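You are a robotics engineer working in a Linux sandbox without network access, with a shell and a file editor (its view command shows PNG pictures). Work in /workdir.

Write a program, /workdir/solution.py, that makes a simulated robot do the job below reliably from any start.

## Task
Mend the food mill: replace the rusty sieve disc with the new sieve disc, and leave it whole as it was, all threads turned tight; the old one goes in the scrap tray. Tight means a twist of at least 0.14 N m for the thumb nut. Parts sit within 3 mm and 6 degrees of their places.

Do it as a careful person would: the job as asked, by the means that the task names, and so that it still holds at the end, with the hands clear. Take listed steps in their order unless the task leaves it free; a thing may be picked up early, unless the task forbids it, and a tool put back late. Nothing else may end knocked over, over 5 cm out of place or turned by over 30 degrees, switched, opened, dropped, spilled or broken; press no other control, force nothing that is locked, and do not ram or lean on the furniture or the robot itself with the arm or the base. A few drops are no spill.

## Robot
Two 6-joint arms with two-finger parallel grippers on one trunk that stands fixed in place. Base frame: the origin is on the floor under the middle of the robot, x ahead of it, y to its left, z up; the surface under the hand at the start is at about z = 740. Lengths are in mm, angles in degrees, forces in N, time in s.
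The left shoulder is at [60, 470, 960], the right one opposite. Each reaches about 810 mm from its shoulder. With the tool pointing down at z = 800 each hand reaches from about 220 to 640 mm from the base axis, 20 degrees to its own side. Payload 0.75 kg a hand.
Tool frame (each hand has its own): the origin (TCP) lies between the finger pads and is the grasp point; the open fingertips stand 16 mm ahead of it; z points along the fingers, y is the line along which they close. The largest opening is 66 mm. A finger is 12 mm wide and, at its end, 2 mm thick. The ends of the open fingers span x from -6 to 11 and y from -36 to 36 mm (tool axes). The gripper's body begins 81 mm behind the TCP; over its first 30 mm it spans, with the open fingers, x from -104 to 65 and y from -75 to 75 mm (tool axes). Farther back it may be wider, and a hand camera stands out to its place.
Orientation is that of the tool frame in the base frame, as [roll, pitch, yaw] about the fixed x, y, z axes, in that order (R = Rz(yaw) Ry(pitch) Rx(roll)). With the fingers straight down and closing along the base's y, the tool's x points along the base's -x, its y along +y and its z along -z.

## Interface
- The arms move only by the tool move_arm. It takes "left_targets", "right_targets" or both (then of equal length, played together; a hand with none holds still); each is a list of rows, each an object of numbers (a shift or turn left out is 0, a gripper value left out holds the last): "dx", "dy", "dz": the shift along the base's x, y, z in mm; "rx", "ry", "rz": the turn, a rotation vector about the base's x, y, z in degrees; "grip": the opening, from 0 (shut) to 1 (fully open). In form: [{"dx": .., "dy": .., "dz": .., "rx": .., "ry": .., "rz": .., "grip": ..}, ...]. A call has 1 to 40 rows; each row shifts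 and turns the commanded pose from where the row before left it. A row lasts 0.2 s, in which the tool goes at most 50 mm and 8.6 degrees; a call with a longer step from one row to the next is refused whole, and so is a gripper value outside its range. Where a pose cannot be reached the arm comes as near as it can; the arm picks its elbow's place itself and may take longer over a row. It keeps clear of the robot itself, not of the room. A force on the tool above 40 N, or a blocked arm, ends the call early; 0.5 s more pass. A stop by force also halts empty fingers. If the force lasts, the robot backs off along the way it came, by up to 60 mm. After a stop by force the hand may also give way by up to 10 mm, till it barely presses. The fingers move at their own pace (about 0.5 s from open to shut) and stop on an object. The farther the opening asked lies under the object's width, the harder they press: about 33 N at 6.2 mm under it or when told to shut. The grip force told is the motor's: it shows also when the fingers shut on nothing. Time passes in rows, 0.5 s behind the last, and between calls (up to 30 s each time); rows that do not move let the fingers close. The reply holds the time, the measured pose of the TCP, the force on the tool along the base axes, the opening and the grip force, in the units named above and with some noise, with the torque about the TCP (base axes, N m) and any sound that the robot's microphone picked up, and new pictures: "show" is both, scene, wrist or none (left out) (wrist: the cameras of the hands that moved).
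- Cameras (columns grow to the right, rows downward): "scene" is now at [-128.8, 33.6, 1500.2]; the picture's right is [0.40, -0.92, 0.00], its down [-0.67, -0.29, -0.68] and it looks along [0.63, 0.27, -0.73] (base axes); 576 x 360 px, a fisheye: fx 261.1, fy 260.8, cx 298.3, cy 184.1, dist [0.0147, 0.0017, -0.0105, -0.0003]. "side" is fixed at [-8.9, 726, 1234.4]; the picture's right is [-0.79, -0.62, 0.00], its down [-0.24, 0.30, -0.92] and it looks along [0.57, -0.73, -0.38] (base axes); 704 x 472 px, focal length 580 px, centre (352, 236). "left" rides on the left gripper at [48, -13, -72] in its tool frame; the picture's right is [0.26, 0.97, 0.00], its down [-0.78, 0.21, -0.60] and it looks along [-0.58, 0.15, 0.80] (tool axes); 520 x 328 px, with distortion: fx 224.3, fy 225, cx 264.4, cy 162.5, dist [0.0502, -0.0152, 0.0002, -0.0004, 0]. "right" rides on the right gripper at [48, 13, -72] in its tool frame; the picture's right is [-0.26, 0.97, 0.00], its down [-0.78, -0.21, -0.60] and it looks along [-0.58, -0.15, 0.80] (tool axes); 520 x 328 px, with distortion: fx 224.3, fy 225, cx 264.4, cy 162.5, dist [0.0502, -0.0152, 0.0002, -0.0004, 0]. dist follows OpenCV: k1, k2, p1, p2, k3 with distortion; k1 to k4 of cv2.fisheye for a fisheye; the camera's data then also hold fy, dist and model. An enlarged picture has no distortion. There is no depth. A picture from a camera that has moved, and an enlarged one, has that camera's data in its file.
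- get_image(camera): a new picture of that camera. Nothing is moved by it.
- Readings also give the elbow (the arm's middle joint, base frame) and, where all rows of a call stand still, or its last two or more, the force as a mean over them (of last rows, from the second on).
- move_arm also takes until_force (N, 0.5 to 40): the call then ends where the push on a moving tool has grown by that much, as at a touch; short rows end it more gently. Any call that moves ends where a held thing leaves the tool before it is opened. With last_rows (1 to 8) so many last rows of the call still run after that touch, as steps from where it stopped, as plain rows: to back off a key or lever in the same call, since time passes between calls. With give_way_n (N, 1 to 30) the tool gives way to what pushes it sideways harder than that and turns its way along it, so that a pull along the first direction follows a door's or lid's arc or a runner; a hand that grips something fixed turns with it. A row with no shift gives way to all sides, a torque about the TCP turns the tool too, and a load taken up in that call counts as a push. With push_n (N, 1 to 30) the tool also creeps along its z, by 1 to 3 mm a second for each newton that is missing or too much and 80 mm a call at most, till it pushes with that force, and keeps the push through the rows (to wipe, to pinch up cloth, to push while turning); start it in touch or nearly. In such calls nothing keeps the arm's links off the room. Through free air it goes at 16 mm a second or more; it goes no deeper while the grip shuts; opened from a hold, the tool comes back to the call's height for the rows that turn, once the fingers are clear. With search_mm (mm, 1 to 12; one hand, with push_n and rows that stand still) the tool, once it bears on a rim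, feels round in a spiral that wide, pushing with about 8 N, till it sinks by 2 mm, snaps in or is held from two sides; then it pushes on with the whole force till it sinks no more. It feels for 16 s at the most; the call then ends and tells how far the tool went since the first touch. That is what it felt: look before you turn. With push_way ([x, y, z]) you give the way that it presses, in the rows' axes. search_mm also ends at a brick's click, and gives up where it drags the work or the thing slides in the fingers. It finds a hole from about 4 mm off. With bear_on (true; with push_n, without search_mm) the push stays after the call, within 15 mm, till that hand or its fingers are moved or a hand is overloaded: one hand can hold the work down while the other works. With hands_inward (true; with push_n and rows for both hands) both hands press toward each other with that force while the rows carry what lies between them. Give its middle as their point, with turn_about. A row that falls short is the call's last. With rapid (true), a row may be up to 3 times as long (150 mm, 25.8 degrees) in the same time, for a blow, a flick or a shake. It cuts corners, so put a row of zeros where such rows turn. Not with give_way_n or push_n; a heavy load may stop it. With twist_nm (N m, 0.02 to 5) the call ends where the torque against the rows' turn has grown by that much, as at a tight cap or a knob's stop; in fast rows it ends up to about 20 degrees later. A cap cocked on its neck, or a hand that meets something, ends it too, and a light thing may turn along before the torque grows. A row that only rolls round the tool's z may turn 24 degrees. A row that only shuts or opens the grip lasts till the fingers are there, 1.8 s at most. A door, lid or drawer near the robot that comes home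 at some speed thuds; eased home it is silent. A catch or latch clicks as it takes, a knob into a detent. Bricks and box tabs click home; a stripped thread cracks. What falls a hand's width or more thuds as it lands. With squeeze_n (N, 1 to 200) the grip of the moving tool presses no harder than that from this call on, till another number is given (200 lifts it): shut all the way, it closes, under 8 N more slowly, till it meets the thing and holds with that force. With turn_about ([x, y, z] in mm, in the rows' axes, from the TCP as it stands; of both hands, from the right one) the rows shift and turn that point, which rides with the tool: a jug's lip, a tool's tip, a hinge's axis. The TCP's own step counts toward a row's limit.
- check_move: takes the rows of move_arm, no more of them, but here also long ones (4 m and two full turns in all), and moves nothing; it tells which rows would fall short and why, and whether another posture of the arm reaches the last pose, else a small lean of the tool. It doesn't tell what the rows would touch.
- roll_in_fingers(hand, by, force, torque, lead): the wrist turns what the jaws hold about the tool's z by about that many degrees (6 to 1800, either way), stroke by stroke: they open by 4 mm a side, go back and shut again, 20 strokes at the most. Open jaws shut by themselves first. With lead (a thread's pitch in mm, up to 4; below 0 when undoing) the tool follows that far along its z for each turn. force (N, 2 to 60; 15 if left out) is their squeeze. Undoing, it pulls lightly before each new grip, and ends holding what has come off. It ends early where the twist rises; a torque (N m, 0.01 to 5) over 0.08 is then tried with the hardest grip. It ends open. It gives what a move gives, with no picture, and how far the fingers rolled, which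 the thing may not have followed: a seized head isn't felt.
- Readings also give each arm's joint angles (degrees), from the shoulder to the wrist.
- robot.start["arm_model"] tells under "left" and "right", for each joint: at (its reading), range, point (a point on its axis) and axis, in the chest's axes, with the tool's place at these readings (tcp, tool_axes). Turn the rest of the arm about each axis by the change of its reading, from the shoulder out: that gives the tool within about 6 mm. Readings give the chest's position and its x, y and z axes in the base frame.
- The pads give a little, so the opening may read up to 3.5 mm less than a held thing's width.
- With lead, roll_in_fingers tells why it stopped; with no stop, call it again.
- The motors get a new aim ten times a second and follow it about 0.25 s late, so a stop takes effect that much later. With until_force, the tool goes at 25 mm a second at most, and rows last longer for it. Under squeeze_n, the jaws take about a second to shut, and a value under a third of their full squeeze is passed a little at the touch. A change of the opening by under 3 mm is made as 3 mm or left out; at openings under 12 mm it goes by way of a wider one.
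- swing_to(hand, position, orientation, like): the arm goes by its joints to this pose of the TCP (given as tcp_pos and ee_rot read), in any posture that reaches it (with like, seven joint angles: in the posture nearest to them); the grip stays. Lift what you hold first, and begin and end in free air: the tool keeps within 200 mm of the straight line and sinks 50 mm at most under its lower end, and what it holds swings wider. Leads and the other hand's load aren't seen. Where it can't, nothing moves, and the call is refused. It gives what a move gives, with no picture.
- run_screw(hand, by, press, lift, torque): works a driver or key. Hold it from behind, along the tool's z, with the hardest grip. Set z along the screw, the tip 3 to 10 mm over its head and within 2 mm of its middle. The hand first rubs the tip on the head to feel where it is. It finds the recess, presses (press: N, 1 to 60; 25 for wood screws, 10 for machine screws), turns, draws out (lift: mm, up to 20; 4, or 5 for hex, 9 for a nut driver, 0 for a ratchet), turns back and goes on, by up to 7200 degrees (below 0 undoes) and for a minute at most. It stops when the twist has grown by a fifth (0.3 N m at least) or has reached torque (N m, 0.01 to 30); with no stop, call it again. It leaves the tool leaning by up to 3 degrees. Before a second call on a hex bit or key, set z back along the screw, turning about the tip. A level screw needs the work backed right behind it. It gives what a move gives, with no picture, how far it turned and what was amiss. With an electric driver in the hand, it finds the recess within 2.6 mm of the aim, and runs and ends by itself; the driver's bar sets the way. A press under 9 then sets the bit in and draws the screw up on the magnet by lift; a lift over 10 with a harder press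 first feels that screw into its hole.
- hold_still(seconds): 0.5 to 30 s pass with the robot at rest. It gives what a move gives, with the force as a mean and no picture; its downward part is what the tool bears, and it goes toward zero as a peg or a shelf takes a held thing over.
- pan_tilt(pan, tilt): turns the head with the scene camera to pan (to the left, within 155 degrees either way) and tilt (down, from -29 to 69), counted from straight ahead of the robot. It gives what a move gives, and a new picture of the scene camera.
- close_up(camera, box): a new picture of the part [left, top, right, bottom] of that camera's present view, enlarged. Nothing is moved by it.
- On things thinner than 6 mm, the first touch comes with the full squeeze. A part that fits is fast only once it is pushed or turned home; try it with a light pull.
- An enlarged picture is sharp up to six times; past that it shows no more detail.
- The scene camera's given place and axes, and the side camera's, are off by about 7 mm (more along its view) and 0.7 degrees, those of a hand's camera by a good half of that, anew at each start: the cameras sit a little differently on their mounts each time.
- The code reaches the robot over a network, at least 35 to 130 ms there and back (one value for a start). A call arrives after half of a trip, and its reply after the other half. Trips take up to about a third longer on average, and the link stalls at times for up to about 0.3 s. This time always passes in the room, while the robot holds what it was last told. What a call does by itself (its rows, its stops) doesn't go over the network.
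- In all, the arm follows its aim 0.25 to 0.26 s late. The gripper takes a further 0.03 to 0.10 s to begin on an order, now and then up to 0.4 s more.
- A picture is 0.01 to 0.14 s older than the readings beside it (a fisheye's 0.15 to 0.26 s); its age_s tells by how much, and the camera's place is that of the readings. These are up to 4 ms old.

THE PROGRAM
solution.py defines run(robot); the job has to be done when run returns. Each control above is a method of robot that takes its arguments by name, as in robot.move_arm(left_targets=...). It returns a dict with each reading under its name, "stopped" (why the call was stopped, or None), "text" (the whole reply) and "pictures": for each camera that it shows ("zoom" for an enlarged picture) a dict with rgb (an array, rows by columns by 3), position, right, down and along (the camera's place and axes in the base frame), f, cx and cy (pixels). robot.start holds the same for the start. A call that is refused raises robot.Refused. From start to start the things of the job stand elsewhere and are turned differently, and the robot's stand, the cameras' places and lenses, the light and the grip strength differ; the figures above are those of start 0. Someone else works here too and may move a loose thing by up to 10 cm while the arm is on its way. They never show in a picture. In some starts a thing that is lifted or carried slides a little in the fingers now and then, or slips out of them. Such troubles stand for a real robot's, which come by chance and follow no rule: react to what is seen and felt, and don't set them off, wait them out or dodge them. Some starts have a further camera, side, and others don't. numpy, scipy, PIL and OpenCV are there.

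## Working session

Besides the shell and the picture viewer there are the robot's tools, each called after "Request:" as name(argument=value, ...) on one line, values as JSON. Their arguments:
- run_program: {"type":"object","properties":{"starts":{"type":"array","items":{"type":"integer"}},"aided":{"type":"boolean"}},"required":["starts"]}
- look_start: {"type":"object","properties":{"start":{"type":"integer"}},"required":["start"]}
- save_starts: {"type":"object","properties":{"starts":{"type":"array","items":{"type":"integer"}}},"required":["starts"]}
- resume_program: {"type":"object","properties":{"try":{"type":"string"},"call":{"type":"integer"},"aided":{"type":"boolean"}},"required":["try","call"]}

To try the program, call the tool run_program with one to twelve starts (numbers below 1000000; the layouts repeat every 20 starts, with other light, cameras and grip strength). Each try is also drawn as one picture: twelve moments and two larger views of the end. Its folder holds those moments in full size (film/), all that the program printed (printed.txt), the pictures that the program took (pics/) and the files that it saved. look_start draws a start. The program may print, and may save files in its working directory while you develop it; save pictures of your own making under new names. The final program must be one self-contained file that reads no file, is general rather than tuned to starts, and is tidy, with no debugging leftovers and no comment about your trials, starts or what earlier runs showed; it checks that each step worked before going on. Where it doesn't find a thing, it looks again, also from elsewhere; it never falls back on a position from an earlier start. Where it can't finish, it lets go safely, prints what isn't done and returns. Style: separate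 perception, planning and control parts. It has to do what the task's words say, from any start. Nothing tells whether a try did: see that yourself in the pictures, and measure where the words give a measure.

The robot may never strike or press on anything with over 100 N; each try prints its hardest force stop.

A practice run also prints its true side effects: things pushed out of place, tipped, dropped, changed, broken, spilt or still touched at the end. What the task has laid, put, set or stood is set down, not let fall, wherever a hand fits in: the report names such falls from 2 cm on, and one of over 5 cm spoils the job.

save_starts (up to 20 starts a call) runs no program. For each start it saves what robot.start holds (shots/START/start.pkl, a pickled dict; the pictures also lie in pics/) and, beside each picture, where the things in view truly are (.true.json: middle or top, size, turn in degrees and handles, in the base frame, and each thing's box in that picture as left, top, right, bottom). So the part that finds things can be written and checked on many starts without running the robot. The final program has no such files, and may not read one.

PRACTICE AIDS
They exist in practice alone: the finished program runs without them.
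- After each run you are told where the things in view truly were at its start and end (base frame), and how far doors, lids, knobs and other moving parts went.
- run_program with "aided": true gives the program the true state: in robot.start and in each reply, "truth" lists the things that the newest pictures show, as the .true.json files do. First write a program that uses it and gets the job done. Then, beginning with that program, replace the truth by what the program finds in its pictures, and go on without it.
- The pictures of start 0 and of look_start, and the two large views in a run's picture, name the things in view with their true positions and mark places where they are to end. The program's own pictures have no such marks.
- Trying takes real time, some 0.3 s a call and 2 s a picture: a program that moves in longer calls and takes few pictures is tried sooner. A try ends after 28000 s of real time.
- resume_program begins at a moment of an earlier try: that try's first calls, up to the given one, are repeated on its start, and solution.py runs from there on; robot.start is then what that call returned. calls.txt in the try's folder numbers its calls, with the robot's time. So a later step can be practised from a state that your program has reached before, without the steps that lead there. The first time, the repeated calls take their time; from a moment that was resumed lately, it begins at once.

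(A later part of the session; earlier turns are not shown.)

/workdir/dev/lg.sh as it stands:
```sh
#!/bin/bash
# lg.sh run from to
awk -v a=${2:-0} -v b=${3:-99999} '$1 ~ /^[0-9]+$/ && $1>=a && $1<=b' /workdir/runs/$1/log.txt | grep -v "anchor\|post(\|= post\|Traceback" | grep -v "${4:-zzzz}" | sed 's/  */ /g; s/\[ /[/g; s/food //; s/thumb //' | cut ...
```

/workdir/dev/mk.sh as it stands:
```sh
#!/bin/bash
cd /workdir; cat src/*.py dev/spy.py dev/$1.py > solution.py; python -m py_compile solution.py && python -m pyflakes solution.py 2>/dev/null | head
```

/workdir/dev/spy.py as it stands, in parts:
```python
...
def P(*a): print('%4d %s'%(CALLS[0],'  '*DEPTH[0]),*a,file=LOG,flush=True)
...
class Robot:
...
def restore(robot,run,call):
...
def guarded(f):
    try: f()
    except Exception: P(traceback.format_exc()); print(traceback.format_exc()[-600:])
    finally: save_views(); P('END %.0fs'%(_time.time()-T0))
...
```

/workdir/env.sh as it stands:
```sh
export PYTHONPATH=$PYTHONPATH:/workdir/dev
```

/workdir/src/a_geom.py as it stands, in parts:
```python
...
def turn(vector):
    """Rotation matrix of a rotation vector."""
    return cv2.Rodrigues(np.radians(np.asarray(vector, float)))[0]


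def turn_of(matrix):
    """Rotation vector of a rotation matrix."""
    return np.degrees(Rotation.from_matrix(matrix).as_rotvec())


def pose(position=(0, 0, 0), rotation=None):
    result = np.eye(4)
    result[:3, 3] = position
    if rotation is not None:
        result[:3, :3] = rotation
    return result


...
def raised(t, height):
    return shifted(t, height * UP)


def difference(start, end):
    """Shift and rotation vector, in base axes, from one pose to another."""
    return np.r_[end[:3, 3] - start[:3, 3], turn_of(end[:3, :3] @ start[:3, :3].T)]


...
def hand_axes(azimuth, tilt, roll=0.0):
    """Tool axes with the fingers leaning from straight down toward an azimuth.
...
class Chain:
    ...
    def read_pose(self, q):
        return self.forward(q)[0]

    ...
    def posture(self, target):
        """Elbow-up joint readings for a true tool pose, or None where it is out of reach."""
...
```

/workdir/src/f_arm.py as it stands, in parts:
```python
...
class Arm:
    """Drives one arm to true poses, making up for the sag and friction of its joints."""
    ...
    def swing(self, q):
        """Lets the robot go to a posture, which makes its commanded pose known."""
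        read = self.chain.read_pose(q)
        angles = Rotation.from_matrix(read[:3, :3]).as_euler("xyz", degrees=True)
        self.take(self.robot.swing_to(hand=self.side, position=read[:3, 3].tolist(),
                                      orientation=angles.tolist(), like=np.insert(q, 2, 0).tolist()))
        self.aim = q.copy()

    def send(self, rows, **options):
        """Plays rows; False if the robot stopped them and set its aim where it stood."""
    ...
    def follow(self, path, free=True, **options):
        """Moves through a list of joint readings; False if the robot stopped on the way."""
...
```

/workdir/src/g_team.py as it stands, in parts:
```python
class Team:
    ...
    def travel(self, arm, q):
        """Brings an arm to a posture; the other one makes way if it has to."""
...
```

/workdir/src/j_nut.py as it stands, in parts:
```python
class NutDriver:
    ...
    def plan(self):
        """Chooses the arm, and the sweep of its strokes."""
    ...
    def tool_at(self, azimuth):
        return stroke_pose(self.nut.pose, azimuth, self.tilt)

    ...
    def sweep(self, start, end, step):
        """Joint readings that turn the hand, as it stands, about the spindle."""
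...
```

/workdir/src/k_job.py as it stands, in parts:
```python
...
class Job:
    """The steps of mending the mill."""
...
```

```bash
cd /workdir && W=220 dev/lg.sh $(ls runs | tail -1) 0 999 "refit"
```

```text
 63 approach(-100)
 64 send 40 j6 150 res [-0.01 0.08 0.1 0.02 -0.04 -0.11] F [-0.1 0. -0.2] T [0.09 -0.06 0.02] 66.1 ["right joints allow a turn about the tool's z of: [20.0, -320.0]"]
 66 measure() -> -0.41 T: bowl [381, -92, 821] y-103.0 t0; crank [345, -154, 883] y-142.0 t3; nut [367, -136, 894] y-103.0 t0
 67 send 1 j6 150 res [0. -0.01 0.11 0.13 0.01 -0.19] F [2.1 1.1 1. ] T [-0.04 0.03 0. ] 42.0 ["right joints allow a turn about the tool's z of: [20.0, -320.0]"]
 67 grip(right, 41.90) -> 42.00 F[2.1 1.1 1. ]
 69 send 7 j6 150 res [-0.1 -0.19 0.2 0.01 -0.22 -0.1 ] F [0.6 -0.3 -0.4] T [0.05 -0.02 0.03] 42.0 ["right joints allow a turn about the tool's z of: [20.0, -320.0]"]
 69 settle(right, <356.9 -127.0 920.1 y80.0 l180.0>) -> 0.76 [-0.55 0.52 -0.46 -0.18 0.14 0. ]
 70 send 7 j6 150 res [-0.06 -0.01 0.03 0.02 0. 0.01] F [0.1 0.7 -1.5] T [0.12 -0.04 -0.02] 42.0 ["right joints allow a turn about the tool's z of: [20.0, -320.0]"]
 70 settle(right, <356.9 -127.0 905.1 y80.0 l180.0>) -> 0.71 [-0.29 0.31 0.54 0.04 -0.05 0.08]
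 70 = approach True 
 70 grasp(-100, 30)
 72 send 5 j6 150 res [-0.09 -0.06 -0.24 0.02 0.34 -0.03] F [1.2 -0.3 1.1] T [-0.06 0.06 0.01] 42.0 ["right joints allow a turn about the tool's z of: [20.0, -320.0]"]
 73 send 5 j6 150 res [-0.02 -0.08 -0.02 -0.05 -0.1 0.05] F [0.3 -1. -1.8] T [0.11 -0.04 0.01] 42.0 ["right joints allow a turn about the tool's z of: [20.0, -320.0]"]
 74 send 5 j6 150 res [-0.01 -0.07 0.23 -0.06 -0.16 0.14] F [-0.7 -1.1 -0.9] T [0.14 -0.06 0. ] 42.0 ["right joints allow a turn about the tool's z of: [20.0, -320.0]"]
 75 send 5 j6 150 res [-0.01 -0.03 -0.14 -0.05 0.38 0.06] F [0.1 -0.4 -0.4] T [-0.02 0.11 0.02] 42.0 ["right joints allow a turn about the tool's z of: [20.0, -320.0]"]
 75 settle(right, <356.6 -126.7 905.1 y80.0 l180.0>) -> 0.90 [0.07 0.44 -0.58 0.21 -0.11 0.05]
 76 send 1 j6 150 res [-0.04 -0.06 -0.11 0.02 0.3 0.04] F [-0.5 -0.1 -0.8] T [-0.15 0.03 0.04] 28.7 ["right joints allow a turn about the tool's z of: [20.0, -320.0]"]
 76 grip(right, 0, 30) -> 28.70 F[-0.5 -0.1 -0.8]
 77 send 3 j6 150 res [-0.02 -0.47 -0.34 0.02 0.56 -0.01] F [0.5 -0.9 9.4] T [-0.2 0.27 -0.01] 28.7 ["right joints allow a turn about the tool's z of: [20.0, -320.0]"]
 77 press(right, 7) -> None F[0.5 -0.9 9.4]
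 78 send 16 j6 111 res [0.16 -0.59 -0.11 0.21 0.15 0.29] F [-2.2 -0.1 6.9] T [-0.03 0.25 -0.04] 28.0 ["right joints allow a turn about the tool's z of: [60.0, -280.0]"]
 80 send 41 j6 -149 res [-0.2 -0.89 0.15 0.08 -0.63 0.16] F [0. 0.8 -0.2] T [-0.07 -0.06 -0.01] 28.0 ["right joints allow a turn about the tool's z of: [320.0, -20.0]"]
 81 send 1 j6 -149 res [0.03 -0.03 -0.02 -0.08 0.06 0.02] F [1.3 2.3 -1.3] T [-0.13 0.07 -0.07] 28.0 ["right joints allow a turn about the tool's z of: [320.0, -20.0]"]
 82 send 1 j6 -149 res [0. -0.05 -0.01 -0.1 0.05 0.02] F [-0.1 -0.4 -0.9] T [0.14 -0.01 0. ] 42.0 ["right joints allow a turn about the tool's z of: [320.0, -20.0]"]
 82 grip(right, 41.90) -> 42.00 F[-0.1 -0.4 -0.9]
 84 send 47 j6 151 res [-0.03 -0.53 0.58 -0.33 -0.5 0.25] F [0. 0. -0.6] T [0. 0.04 -0.02] 42.0 ["right joints allow a turn about the tool's z of: [20.0, -320.0]"]
 85 measure() -> 0.84 T: bowl [379, -89, 821] y-99.0 t0; crank [347, -153, 883] y-139.0 t3; nut [368, -134, 895] y-175.0 t0
 85 grasp(-100, 30)
 87 send 5 j6 150 res [-0.07 -0.08 0.2 -0.05 -0.21 -0.08] F [2.3 2.8 0. ] T [-0.06 0.11 -0.01] 42.0 ["right joints allow a turn about the tool's z of: [20.0, -320.0]"]
 88 send 5 j6 150 res [-0.06 -0.16 0.42 -0.12 -0.26 0.06] F [0.5 -0.9 -1. ] T [0.08 -0.03 0.02] 42.0 ["right joints allow a turn about the tool's z of: [20.0, -320.0]"]
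 89 send 5 j6 150 res [-0.05 -0.21 0.39 -0. -0.17 0.03] F [0.3 1.1 0.9] T [-0.08 0.08 -0.02] 42.0 ["right joints allow a turn about the tool's z of: [20.0, -320.0]"]
 90 send 5 j6 150 res [0.05 -0.21 0.38 -0.03 0.07 0.11] F [-2.8 -2.7 -1. ] T [0.1 -0.06 0. ] 42.0 ["right joints allow a turn about the tool's z of: [20.0, -320.0]"]
 91 send 5 j6 150 res [-0.05 -0.22 0.26 -0.11 -0.38 -0.04] F [1.3 1.1 -0.5] T [0.03 0. 0.04] 42.0 ["right joints allow a turn about the tool's z of: [20.0, -320.0]"]
 92 send 5 j6 150 res [-0.03 -0.18 0.21 -0.09 -0.17 0.03] F [1.2 1.7 0.4] T [-0.12 0.08 -0.01] 42.0 ["right joints allow a turn about the tool's z of: [20.0, -320.0]"]
 92 settle(right, <357.3 -124.0 906.1 y80.0 l180.0>) -> 2.26 [-0.42 0.26 -0.27 -1.17 1.06 -0.09]
 93 send 1 j6 150 res [0.02 -0.18 0.22 -0.11 -0.18 0.12] F [0.2 -1.7 0.6] T [0.13 0.07 -0.01] 28.0 ["right joints allow a turn about the tool's z of: [20.0, -320.0]"]
 93 grip(right, 0, 30) -> 28.00 F[0.2 -1.7 0.6]
 94 send 3 j6 150 res [-0. -0.56 -0.25 0. 0.7 -0.01] F [-0.5 -2.4 6.2] T [-0.06 0.42 0. ] 28.0 ["right joints allow a turn about the tool's z of: [20.0, -320.0]"]
 94 press(right, 7) -> None F[-0.5 -2.4 6.2]
 96 send 47 j6 -149 res [-0.22 -0.84 0.22 0.05 -0.38 0.09] F [1.6 0.4 -0.1] T [-0.04 0.01 -0.03] 28.0 ["right joints allow a turn about the tool's z of: [320.0, -20.0]"]
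 97 send 1 j6 -149 res [-0.01 -0.19 0.17 -0. -0.04 -0. ] F [-0.1 2. 0.5] T [0. 0.12 -0.05] 28.0 ["right joints allow a turn about the tool's z of: [320.0, -20.0]"]
 98 send 1 j6 -149 res [-0. -0.19 0.17 -0.07 -0.04 0.01] F [0.5 0.7 -0.8] T [0.03 -0.03 -0.02] 42.0 ["right joints allow a turn about the tool's z of: [320.0, -20.0]"]
 98 grip(right, 41.90) -> 42.00 F[0.5 0.7 -0.8]
 100 send 47 j6 150 res [-0.16 -0.53 0.7 -0.19 -0.49 0. ] F [0. -0.6 -0.6] T [0.09 -0.06 0. ] 42.0 ["right joints allow a turn about the tool's z of: [20.0, -320.0]"]
 101 measure() -> 1.65 T: bowl [381, -88, 821] y-98.0 t0; crank [350, -153, 883] y-137.0 t3; nut [370, -133, 896] y124.0 t0
 101 grasp(-100, 30)
 103 send 5 j6 150 res [-0.01 -0.29 0.49 -0.15 -0.19 -0.21] F [-2. -3.8 -1.2] T [0.12 -0.06 0.03] 42.0 ["right joints allow a turn about the tool's z of: [20.0, -320.0]"]
 104 send 5 j6 150 res [-0.01 -0.3 0.62 -0.2 -0.27 0.09] F [-2.5 -2.6 -1. ] T [0.11 -0.05 -0.02] 42.0 ["right joints allow a turn about the tool's z of: [20.0, -320.0]"]
 105 send 5 j6 150 res [0. -0.38 0.75 -0.18 -0.1 0.04] F [-2.3 -3. -2.1] T [0.12 -0.07 0.02] 42.0 ["right joints allow a turn about the tool's z of: [20.0, -320.0]"]
 106 send 5 j6 150 res [-0. -0.01 0.45 -0.21 -0.34 -0.09] F [2.4 2.3 0.9] T [-0.06 0.06 -0.04] 42.0 ["right joints allow a turn about the tool's z of: [20.0, -320.0]"]
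 107 send 5 j6 150 res [-0.03 -0.24 0.95 -0.09 -0.7 -0.18] F [-0.5 -1.3 -0.8] T [-0.01 -0.05 0.02] 42.0 ["right joints allow a turn about the tool's z of: [20.0, -320.0]"]
 108 send 5 j6 150 res [-0.03 -0.24 0.73 -0.11 -0.48 -0.19] F [0.9 0.4 -1.2] T [-0.06 0.05 -0.01] 42.0 ["right joints allow a turn about the tool's z of: [20.0, -320.0]"]
 108 settle(right, <359.8 -123.2 907.1 y80.0 l180.0>) -> 1.84 [-0.02 0.84 0.99 -0.89 0.87 -0.32]
 109 send 1 j6 150 res [-0.08 -0.25 0.72 0.01 -0.46 -0.29] F [-0.2 0.6 -0.6] T [-0.12 -0.03 0. ] 28.0 ["right joints allow a turn about the tool's z of: [20.0, -320.0]"]
 109 grip(right, 0, 30) -> 28.00 F[-0.2 0.6 -0.6]
 110 send 3 j6 150 res [-0.01 -0.72 0.28 0.02 0.18 -0. ] F [-0.1 -0.1 8.2] T [-0.07 0.23 0. ] 28.0 ["right joints allow a turn about the tool's z of: [20.0, -320.0]"]
 110 press(right, 7) -> None F[-0.1 -0.1 8.2]
 112 send 43 j6 -150 res [-0.09 -0.77 0.4 -0.03 -0.12 0.15] F [-0.7 0.3 2.8] T [0.06 0.13 -0.02] 28.0 ["right joints allow a turn about the tool's z of: [320.0, -20.0]"]
 113 send 1 j6 -150 res [0.01 -0.21 0.45 0. -0.13 0. ] F [-1.6 -1.7 -0.6] T [0.29 -0.06 0.05] 28.0 ["right joints allow a turn about the tool's z of: [320.0, -20.0]"]
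 114 send 1 j6 -150 res [-0.01 -0.24 0.44 0. -0.01 -0.07] F [-1.3 -1.5 -0.6] T [0.1 -0.06 0.01] 42.0 ["right joints allow a turn about the tool's z of: [320.0, -20.0]"]
 114 grip(right, 41.90) -> 42.00 F[-1.3 -1.5 -0.6]
 116 send 47 j6 150 res [-0.09 -0.82 0.95 -0.25 -0.56 0.12] F [0.8 0.2 -1.2] T [-0.1 0.07 -0.03] 42.0 ["right joints allow a turn about the tool's z of: [20.0, -320.0]"]
 117 measure() -> 1.92 T: bowl [381, -87, 821] y-97.0 t0; crank [351, -153, 883] y-136.0 t3; nut [371, -133, 896] y64.0 t0
 117 grasp(-100, 30)
 119 send 5 j6 150 res [0.01 -0.35 0.84 -0.14 -0.29 0.19] F [0. 1.4 -0.3] T [-0.08 0.01 0.03] 42.0 ["right joints allow a turn about the tool's z of: [20.0, -320.0]"]
 120 send 5 j6 150 res [-0.05 -0.58 1.04 -0.13 -0.36 0.08] F [-3.1 -3.4 -1.4] T [0.09 -0.08 -0.03] 42.0 ["right joints allow a turn about the tool's z of: [20.0, -320.0]"]
 121 send 5 j6 150 res [-0.02 -0.45 1.01 -0.21 -0.49 0.05] F [0.6 1.3 0.8] T [-0.07 0.08 -0.01] 42.0 ["right joints allow a turn about the tool's z of: [20.0, -320.0]"]
 122 send 5 j6 150 res [0.01 -0.47 1.13 -0.12 -0.55 0.04] F [-1.1 0.1 -0.2] T [-0.09 0. 0.01] 42.0 ["right joints allow a turn about the tool's z of: [20.0, -320.0]"]
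 123 send 5 j6 150 res [0. -0.44 0.68 -0.07 -0.18 -0.06] F [-1. -0.4 0.2] T [-0.09 0.03 0. ] 42.0 ["right joints allow a turn about the tool's z of: [20.0, -320.0]"]
 124 send 5 j6 150 res [-0.01 -0.52 0.74 -0.18 -0.36 -0.06] F [-0.5 -1.2 -1.3] T [0.08 -0.07 0.02] 42.0 ["right joints allow a turn about the tool's z of: [20.0, -320.0]"]
 124 settle(right, <361.1 -123.5 907.4 y80.0 l180.0>) -> 2.26 [-0.49 0.42 -0.55 -1.09 1.12 -0.22]
 125 send 1 j6 150 res [0.06 -0.5 0.71 -0.09 -0.37 -0.05] F [-2. -1.3 -0.2] T [0.07 -0.03 0. ] 28.0 ["right joints allow a turn about the tool's z of: [20.0, -320.0]"]
 125 grip(right, 0, 30) -> 28.00 F[-2. -1.3 -0.2]
 126 send 3 j6 150 res [-0.01 -0.8 0.2 -0. 0.6 -0.01] F [-1. -1.7 4.4] T [-0.13 0.15 -0.06] 28.0 ["right joints allow a turn about the tool's z of: [20.0, -320.0]"]
 127 send 3 j6 150 res [-0.01 -1.09 0.12 -0.01 0.46 -0.03] F [-2.2 -0.6 12.9] T [-0.15 0.36 0.03] 28.0 ["right joints allow a turn about the tool's z of: [20.0, -320.0]"]
 127 press(right, 7) -> None F[-2.2 -0.6 12.9]
 129 send 43 j6 -150 res [-0.29 -1.1 0.39 0.15 -0.35 -0.14] F [-0.3 -2.3 1.7] T [0.27 -0.01 0.02] 28.0 ["right joints allow a turn about the tool's z of: [320.0, -20.0]"]
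 130 send 1 j6 -150 res [0. -0.47 0.66 0.01 -0.01 -0.1 ] F [-3.2 -3.3 -2. ] T [0.27 -0.08 0.01] 28.0 ["right joints allow a turn about the tool's z of: [320.0, -20.0]"]
 131 send 1 j6 -150 res [-0.03 -0.48 0.62 0.09 0.02 -0.23] F [-2. -1.5 -1.4] T [0. -0.01 0.01] 42.0 ["right joints allow a turn about the tool's z of: [320.0, -20.0]"]
 131 grip(right, 41.90) -> 42.00 F[-2. -1.5 -1.4]
 133 send 47 j6 150 res [-0.3 -0.85 1.06 -0.25 -0.62 0.06] F [-1.5 -0.7 -0.8] T [0.09 -0.03 -0.01] 42.0 ["right joints allow a turn about the tool's z of: [20.0, -320.0]"]
 134 measure() -> 2.82 T: bowl [383, -86, 821] y-96.0 t0; crank [354, -152, 883] y-134.0 t4; nut [374, -132, 897] y4.0 t0
 134 END 141s
```

```bash
cd /workdir && . ./env.sh && cat > dev/m_drift.py <<'E'
def run(robot):
    robot=Robot(robot); job=JOB[0]=Job(robot); R=job.team.arms[0]
    def go():
        T=pose((360,-230,1000),hand_axes(-60,0)); q0=R.chain.posture(T); R.swing(q0); R.follow([q0],free=False); P(q0, R.chain.limits[5])
        def state(tag):
            R.follow([q0+[1,1,1,1,1,1]],free=False); R.follow([q0],free=False); d=difference(R.chain.read_pose(q0),R.chain.read_pose(R.q)); P(tag,R.q-q0,d)
        state('0')
        for tilt,step in ((0.1,8),(0.3,8),(1,8),(2,8),(0.3,3)):
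            R.swing(q0); R.follow([q0],free=False)
            a0=R.aim.copy(); A=R.chain.read_pose(a0)
            for k in range(3):
                rows=[]; n=12
                for i in range(1,n+1):
                    B=pose(A[:3,3],turn((0,tilt*i*min(1,1/tilt/1.2),0))@A[:3,:3]@turn((0,0,-step*i))) if False else None
                # a roll with a small tilt in the same rows, then the tilt undone alone, then a pure roll back
                Rm=A[:3,:3]
                for i in range(n):
                    v=Rm[:,2]*-step+(np.array([0,tilt,0]) if i<3 else 0); rows.append(dict(zip(('rx','ry','rz'),map(float,v)))); Rm=turn(v)@Rm
                pure=A[:3,:3]@turn((0,0,-step*n)); v=turn_of(pure@Rm.T); rows.append(dict(zip(('rx','ry','rz'),map(float,v))))
                rows+=[dict(zip(('rx','ry','rz'),map(float,A[:3,2]*step)))]*n
                R.send(rows)
            state('tilt %s step %s'%(tilt,step))
    guarded(go)
E
dev/mk.sh m_drift
```

```text
(no output)
```

Request:
run_program(starts=[7], aided=true)

```text
start 7: the program ran to its end; ended at 118 s after 39 calls; force stops 0; side effects: none; picture: runs/024_start7/film.png
truly, at the start (base frame, mm): food mill bowl middle [381.0, -92.0, 821.0], turned -103.0 degrees; sieve disc middle [393.0, -417.0, 753.0], turned -165.0 degrees; mill paddle middle [365.0, -148.0, 821.0], turned -103.0 degrees; mill bridge middle [367.0, -136.0, 843.0], turned -103.0 degrees; mill crank middle [345.0, -154.0, 883.0], turned -142.0 degrees; thumb nut middle [367.0, -136.0, 894.0], turned -103.0 degrees; rusty sieve disc middle [367.0, -136.0, 786.0], turned -103.0 degrees; scrap tray top [425.0, 195.0, 744.0], turned -90.0 degrees; scrap tray middle [425.0, 195.0, 752.0], turned -90.0 degrees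; leaflet middle [690.0, -67.0, 873.0], turned -90.0 degrees
truly, at the end (base frame, mm): food mill bowl middle [381.0, -92.0, 821.0], turned -103.0 degrees; sieve disc middle [393.0, -417.0, 753.0], turned -165.0 degrees; mill paddle middle [365.0, -148.0, 821.0], turned -103.0 degrees; mill bridge middle [367.0, -136.0, 843.0], turned -103.0 degrees; mill crank middle [345.0, -154.0, 883.0], turned -142.0 degrees; thumb nut middle [367.0, -136.0, 894.0], turned -103.0 degrees; rusty sieve disc middle [367.0, -136.0, 786.0], turned -103.0 degrees; scrap tray top [425.0, 195.0, 744.0], turned -90.0 degrees; scrap tray middle [425.0, 195.0, 752.0], turned -90.0 degrees; leaflet middle [690.0, -67.0, 873.0], turned -90.0 degrees
```

```bash
cd /workdir && W=220 dev/lg.sh $(ls runs | tail -1) 0 999 "refit"
```

```text
 2 [38.64 5.67 94.46 0.04 79.86 98.59] [-175. 175.]
 4 0 [-0.13 -0.39 0.44 -0.05 -0.44 -0.2 ] [0.11 -1.2 0.38 0.21 -0.34 0.08]
 11 tilt 0.1 step 8 [0.04 -0.13 -0.18 -0.16 0.18 0.13] [0.21 -0.19 1.75 -0.05 -0.19 -0.06]
 18 tilt 0.3 step 8 [0.05 -0.07 -0.2 -0.07 0.33 -0.01] [-0.34 -0.11 1.48 -0.09 0.01 0.07]
 25 tilt 1 step 8 [-0.05 -0.16 0.16 -0.02 0.03 -0.07] [-0.49 -0.9 0.22 -0.04 0.01 0.03]
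 32 tilt 2 step 8 [0.13 -0.4 0.23 -0.03 0.26 -0.08] [-2.2 -0.78 1.48 -0.08 0.05 0.22]
 39 tilt 0.3 step 3 [-0.16 0.08 -0.11 0.16 -0.04 -0.39] [0.88 0. 0.05 0.17 0.04 0.2 ]
 39 END 38s
```

```bash
cd /workdir && . ./env.sh && cat > dev/m_drift.py <<'E'
def run(robot):
    robot=Robot(robot); job=JOB[0]=restore(robot,'021_start7',60); R=job.team.arms[0]; D=job.driver
    def go():
        D.plan(); start,end=D.azimuths[0],D.azimuths[-1]
        q0=R.chain.posture(raised(D.tool_at(start),50)); job.team.travel(R,q0); R.LEARNING=np.zeros(6); R.trim[:]=0
        def state(tag):
            qs=[]
            for s in (1,-1):
                R.follow([q0+s*np.array([1,1,-1,1,1,1])],free=False); R.follow([q0],free=False); qs.append(R.q)
            q=np.mean(qs,0); P(tag,q-q0,difference(R.chain.read_pose(q0),R.chain.read_pose(q)))
        state('0')
        send=Arm.send
        def logged(self,rows,**o):
            if len(rows)>30: P(np.array([[r.get(k,0) for k in('dx','dy','dz','rx','ry','rz')] for r in rows]).round(3).tolist())
            return send(self,rows,**o)
        for k in range(6):
            Arm.send=logged if k==0 else send
            R.follow(D.sweep(start,end,23),free=False); R.follow(D.sweep(end,start,23),free=False); state('swept')
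    guarded(go)
E
dev/mk.sh m_drift
```

```text
(no output)
```

Request:
resume_program(try="021_start7", call=60, aided=true)

```text
start 7: the program ran to its end; ended at 331 s after 56 calls; force stops 0; side effects: none; picture: runs/025_start7/film.png
truly, at the start (base frame, mm): food mill bowl middle [381.0, -92.0, 821.0], turned -103.0 degrees; sieve disc middle [393.0, -417.0, 753.0], turned -165.0 degrees; mill paddle middle [365.0, -148.0, 821.0], turned -103.0 degrees; mill bridge middle [367.0, -136.0, 843.0], turned -103.0 degrees; mill crank middle [345.0, -154.0, 883.0], turned -142.0 degrees; thumb nut middle [367.0, -136.0, 894.0], turned -103.0 degrees; rusty sieve disc middle [367.0, -136.0, 786.0], turned -103.0 degrees; scrap tray top [425.0, 195.0, 744.0], turned -90.0 degrees; scrap tray middle [425.0, 195.0, 752.0], turned -90.0 degrees; leaflet middle [690.0, -67.0, 873.0], turned -90.0 degrees
truly, at the end (base frame, mm): food mill bowl middle [381.0, -92.0, 821.0], turned -103.0 degrees; sieve disc middle [393.0, -417.0, 753.0], turned -165.0 degrees; mill paddle middle [365.0, -148.0, 821.0], turned -103.0 degrees; mill bridge middle [367.0, -136.0, 843.0], turned -103.0 degrees; mill crank middle [345.0, -154.0, 883.0], turned -142.0 degrees; thumb nut middle [367.0, -136.0, 894.0], turned -103.0 degrees; rusty sieve disc middle [367.0, -136.0, 786.0], turned -103.0 degrees; scrap tray top [425.0, 195.0, 744.0], turned -90.0 degrees; leaflet middle [690.0, -67.0, 873.0], turned -90.0 degrees; scrap tray middle [425.0, 195.0, 752.0], turned -90.0 degrees
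```

```bash
cd /workdir && W=1500 dev/lg.sh $(ls runs | tail -1) 0 999 "refit"
```

```text
 68 0 [-0.08 -0.01 0.11 -0.06 -0.17 0.05] [0.63 -0.47 -0.46 0.02 -0.08 -0.1 ]
 68 [[0.258, 0.118, -8.18, -0.762, 0.877, 0.026], [0.0, -0.001, -0.0, -0.517, 0.117, 7.123], [0.0, -0.001, -0.0, -0.517, 0.117, 7.123], [0.0, -0.001, -0.0, -0.517, 0.117, 7.123], [0.0, -0.0, -0.0, -0.517, 0.117, 7.123], [0.0, -0.0, -0.0, -0.517, 0.117, 7.123], [0.0, -0.0, -0.0, -0.517, 0.117, 7.123], [-0.191, 0.18, 0.008, -0.542, 0.096, 7.177], [-0.191, 0.18, 0.008, -0.542, 0.096, 7.177], [-0.191, 0.18, 0.008, -0.542, 0.096, 7.177], [0.0, 0.0, 0.0, -0.526, 0.123, 7.122], [0.0, 0.0, 0.0, -0.526, 0.123, 7.122], [0.0, 0.0, 0.0, -0.526, 0.123, 7.122], [-0.283, -0.503, 2.321, -0.397, -0.091, 7.127], [-0.283, -0.503, 2.321, -0.397, -0.091, 7.127], [-0.283, -0.503, 2.321, -0.397, -0.091, 7.127], [0.0, 0.0, 0.001, -0.595, 0.061, 7.118], [0.0, 0.0, 0.001, -0.595, 0.061, 7.118], [0.0, 0.0, 0.001, -0.595, 0.061, 7.118], [-0.23, -0.261, 2.31, -0.393, -0.189, 7.12], [-0.23, -0.261, 2.31, -0.393, -0.189, 7.12], [-0.23, -0.261, 2.31, -0.393, -0.189, 7.12], [0.162, 0.197, 0.017, -0.625, -0.086, 7.116], [0.162, 0.197, 0.017, -0.625, -0.086, 7.116], [0.162, 0.197, 0.017, -0.625, -0.086, 7.116], [0.275, -0.251, 0.001, -0.69, -0.05, 7.063], [0.275, -0.251, 0.001, -0.69, -0.05, 7.063], [0.275, -0.251, 0.001, -0.69, -0.05, 7.063], [-0.0, 0.0, 0.0, -0.69, -0.049, 7.11], [-0.0, 0.0, 0.0, -0.69, -0.049, 7.11], [-0.0, 0.0, 0.0, -0.69, -0.049, 7.11], [0.189, -0.18, -0.008, -0.664, -0.028, 7.057], [0.189, -0.18, -0.008, -0.664, -0.028, 7.057], [0.189, -0.18, -0.008, -0.664, -0.028, 7.057], [-0.0, 0.0, -
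 70 [[-0.188, -1.081, 1.459, 0.206, -0.228, -0.064], [0.0, 0.0, 0.001, 0.632, -0.009, -7.115], [0.0, 0.0, 0.001, 0.632, -0.009, -7.115], [0.0, 0.0, 0.001, 0.632, -0.009, -7.115], [0.0, 0.0, 0.001, 0.632, -0.009, -7.115], [0.0, 0.0, 0.001, 0.632, -0.009, -7.115], [0.0, 0.0, 0.001, 0.632, -0.009, -7.115], [0.291, 0.509, -2.308, 0.434, 0.143, -7.125], [0.291, 0.509, -2.308, 0.434, 0.143, -7.125], [0.291, 0.509, -2.308, 0.434, 0.143, -7.125], [0.0, -0.0, -0.0, 0.563, -0.07, -7.12], [0.0, -0.0, -0.0, 0.563, -0.07, -7.12], [0.0, -0.0, -0.0, 0.563, -0.07, -7.12], [0.19, -0.181, -0.008, 0.579, -0.043, -7.175], [0.19, -0.181, -0.008, 0.579, -0.043, -7.175], [0.19, -0.181, -0.008, 0.579, -0.043, -7.175], [-0.0, -0.001, -0.001, 0.553, -0.064, -7.121], [-0.0, -0.001, -0.001, 0.553, -0.064, -7.121], [-0.0, -0.001, -0.001, 0.553, -0.064, -7.121], [0.276, -0.254, -0.001, 0.553, -0.065, -7.168], [0.276, -0.254, -0.001, 0.553, -0.065, -7.168], [0.276, -0.254, -0.001, 0.553, -0.065, -7.168], [0.164, 0.195, 0.011, 0.617, -0.102, -7.116], [0.164, 0.195, 0.011, 0.617, -0.102, -7.116], [0.164, 0.195, 0.011, 0.617, -0.102, -7.116], [-0.215, -0.24, 2.319, 0.848, -0.206, -7.113], [-0.215, -0.24, 2.319, 0.848, -0.206, -7.113], [-0.215, -0.24, 2.319, 0.848, -0.206, -7.113], [-0.0, -0.0, -0.001, 0.648, 0.045, -7.113], [-0.0, -0.0, -0.001, 0.648, 0.045, -7.113], [-0.0, -0.0, -0.001, 0.648, 0.045, -7.113], [-0.318, -0.534, 2.296, 0.845, -0.108, -7.103], [-0.318, -0.534, 2.296, 0.845, -0.108, -7.103], [-0.
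 76 swept [-0.18 -0.1 0.23 0.08 -0.16 -0.38] [0.5 -1.19 -0.38 0.05 0.05 0.19]
 84 swept [-0.35 0.08 0.02 0.06 -0.08 -0.65] [1.98 -1.63 -0.74 -0.02 0.08 0.3 ]
 92 swept [-0.33 -0.28 0.43 0.04 -0.28 -0.29] [1.15 -2.4 0.03 0.11 -0.05 -0.02]
 100 swept [-0.33 -0.46 0.55 -0.07 -0.49 -0.55] [1.57 -2.51 0.84 0.22 -0.29 0.26]
 108 swept [-0.54 -0.23 0.39 0.01 -0.52 -0.84] [3.14 -2.84 -0.12 0.22 -0.21 0.33]
 116 swept [-0.53 -0.22 0.42 0.05 -0.52 -0.56] [2.93 -2.84 -0.34 0.24 -0.16 0.05]
 116 END 55s
```

```bash
cd /workdir && . ./env.sh && cat > dev/m_drift.py <<'E'
def run(robot):
    robot=Robot(robot); job=JOB[0]=Job(robot); R=job.team.arms[0]
    def go():
        T=pose((360,-230,1000),hand_axes(-60,0)); q0=R.chain.posture(T); R.swing(q0); R.follow([q0],free=False); P(q0, R.chain.limits[5])
        def state(tag):
            qs=[]
            for s in (1,-1):
                R.follow([q0+s*np.array([1,1,-1,1,1,1])],free=False); R.follow([q0],free=False); qs.append(R.q)
            q=np.mean(qs,0); P(tag,difference(R.chain.read_pose(q0),R.chain.read_pose(q)))
        state('0')
        row=lambda v: dict(zip(("dx", "dy", "dz", "rx", "ry", "rz"),map(float,v)))
        for shift,step,off in ((0.1,0,0),(0.3,0,0),(0.1,7,0),(0.3,7,0),(0.45,7,0),(0.8,7,0),(0.3,2,0),(0.3,.5,0),(0.3,7,1)):
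            R.swing(q0); R.follow([q0],free=False); A=R.chain.read_pose(R.aim); n=20
            v=A[:3,2]*-step+np.array([0,off,0])
            R.send([row(np.r_[shift,0,0,v])]*n+[row([-shift*n,0,0,0,0,0])])
            R.send([row(np.r_[0,0,0,-v])]*n)
            state('shift %s step %s off %s'%(shift,step,off))
    guarded(go)
E
dev/mk.sh m_drift
```

```text
(no output)
```

Request:
run_program(starts=[7], aided=true)

```text
start 7: the program ran to its end; ended at 171 s after 78 calls; force stops 0; side effects: none; picture: runs/026_start7/film.png
truly, at the start (base frame, mm): food mill bowl middle [381.0, -92.0, 821.0], turned -103.0 degrees; sieve disc middle [393.0, -417.0, 753.0], turned -165.0 degrees; mill paddle middle [365.0, -148.0, 821.0], turned -103.0 degrees; mill bridge middle [367.0, -136.0, 843.0], turned -103.0 degrees; mill crank middle [345.0, -154.0, 883.0], turned -142.0 degrees; thumb nut middle [367.0, -136.0, 894.0], turned -103.0 degrees; rusty sieve disc middle [367.0, -136.0, 786.0], turned -103.0 degrees; scrap tray top [425.0, 195.0, 744.0], turned -90.0 degrees; scrap tray middle [425.0, 195.0, 752.0], turned -90.0 degrees; leaflet middle [690.0, -67.0, 873.0], turned -90.0 degrees
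truly, at the end (base frame, mm): food mill bowl middle [381.0, -92.0, 821.0], turned -103.0 degrees; sieve disc middle [393.0, -417.0, 753.0], turned -165.0 degrees; mill paddle middle [365.0, -148.0, 821.0], turned -103.0 degrees; mill bridge middle [367.0, -136.0, 843.0], turned -103.0 degrees; mill crank middle [345.0, -154.0, 883.0], turned -142.0 degrees; thumb nut middle [367.0, -136.0, 894.0], turned -103.0 degrees; rusty sieve disc middle [367.0, -136.0, 786.0], turned -103.0 degrees; scrap tray top [425.0, 195.0, 744.0], turned -90.0 degrees; scrap tray middle [425.0, 195.0, 752.0], turned -90.0 degrees; leaflet middle [690.0, -67.0, 873.0], turned -90.0 degrees
```

```bash
cd /workdir && W=220 dev/lg.sh $(ls runs | tail -1) 0 999 "refit"
```

```text
 2 [38.64 5.67 94.46 0.04 79.86 98.59] [-175. 175.]
 6 0 [-0.7 -0.84 -0.37 -0.03 -0.04 0.05]
 14 shift 0.1 step 0 off 0 [0.04 -0.01 0.68 0.02 -0.02 0.12]
 22 shift 0.3 step 0 off 0 [0.46 -0.1 0.58 -0.05 -0.02 0.13]
 30 shift 0.1 step 7 off 0 [-0.76 -0.44 0.19 0.02 -0.04 0.11]
 38 shift 0.3 step 7 off 0 [-0.07 0.54 -0.16 -0.02 0.03 0.07]
 46 shift 0.45 step 7 off 0 [0.92 0.1 0.02 0.03 -0.04 0.11]
 54 shift 0.8 step 7 off 0 [0.18 0.02 0.4 -0.03 -0.04 0.16]
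 62 shift 0.3 step 2 off 0 [-0.94 -0.16 0.05 -0.06 -0.06 0.17]
 70 shift 0.3 step 0.5 off 0 [-1.27 0.47 0.32 -0.05 0.05 -0.02]
 78 shift 0.3 step 7 off 1 [-0.64 -0.51 -0.55 -0.08 -0.01 0.09]
 78 END 51s
```

```bash
cd /workdir && wc -l src/*.py dev/*.py && cat env.sh mk.sh && cat src/a_geom.py src/b_shape.py
```

```text
   228 src/a_geom.py
   185 src/b_shape.py
   206 src/c_view.py
   276 src/d_fit.py
   206 src/e_plan.py
   220 src/f_arm.py
    43 src/g_team.py
   138 src/h_eyes.py
   126 src/i_hand.py
    93 src/j_nut.py
    77 src/k_job.py
    49 dev/base0.py
    58 dev/cal0.py
     1 dev/cal_s0.py
    25 dev/dims.py
    62 dev/exp1.py
    26 dev/exp10.py
    31 dev/exp11.py
    11 dev/exp12.py
    22 dev/exp13.py
    17 dev/exp2.py
    23 dev/exp3.py
    20 dev/exp4.py
    28 dev/exp5.py
    16 dev/exp6.py
    30 dev/exp7.py
    28 dev/exp8.py
    20 dev/exp9.py
    49 dev/fitdims.py
    32 dev/fric.py
    55 dev/hdr.py
    22 dev/kin0.py
    14 dev/layouts.py
    37 dev/load.py
    18 dev/m_drift.py
    10 dev/m_job.py
    11 dev/m_survey.py
     9 dev/mont.py
     8 dev/showv.py
   103 dev/spy.py
    19 dev/stiff.py
    14 dev/sv.py
    20 dev/t_fit.py
    25 dev/t_plan.py
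    14 dev/t_scan.py
  2725 total
export PYTHONPATH=$PYTHONPATH:/workdir/devcat: mk.sh: No such file or directory
```

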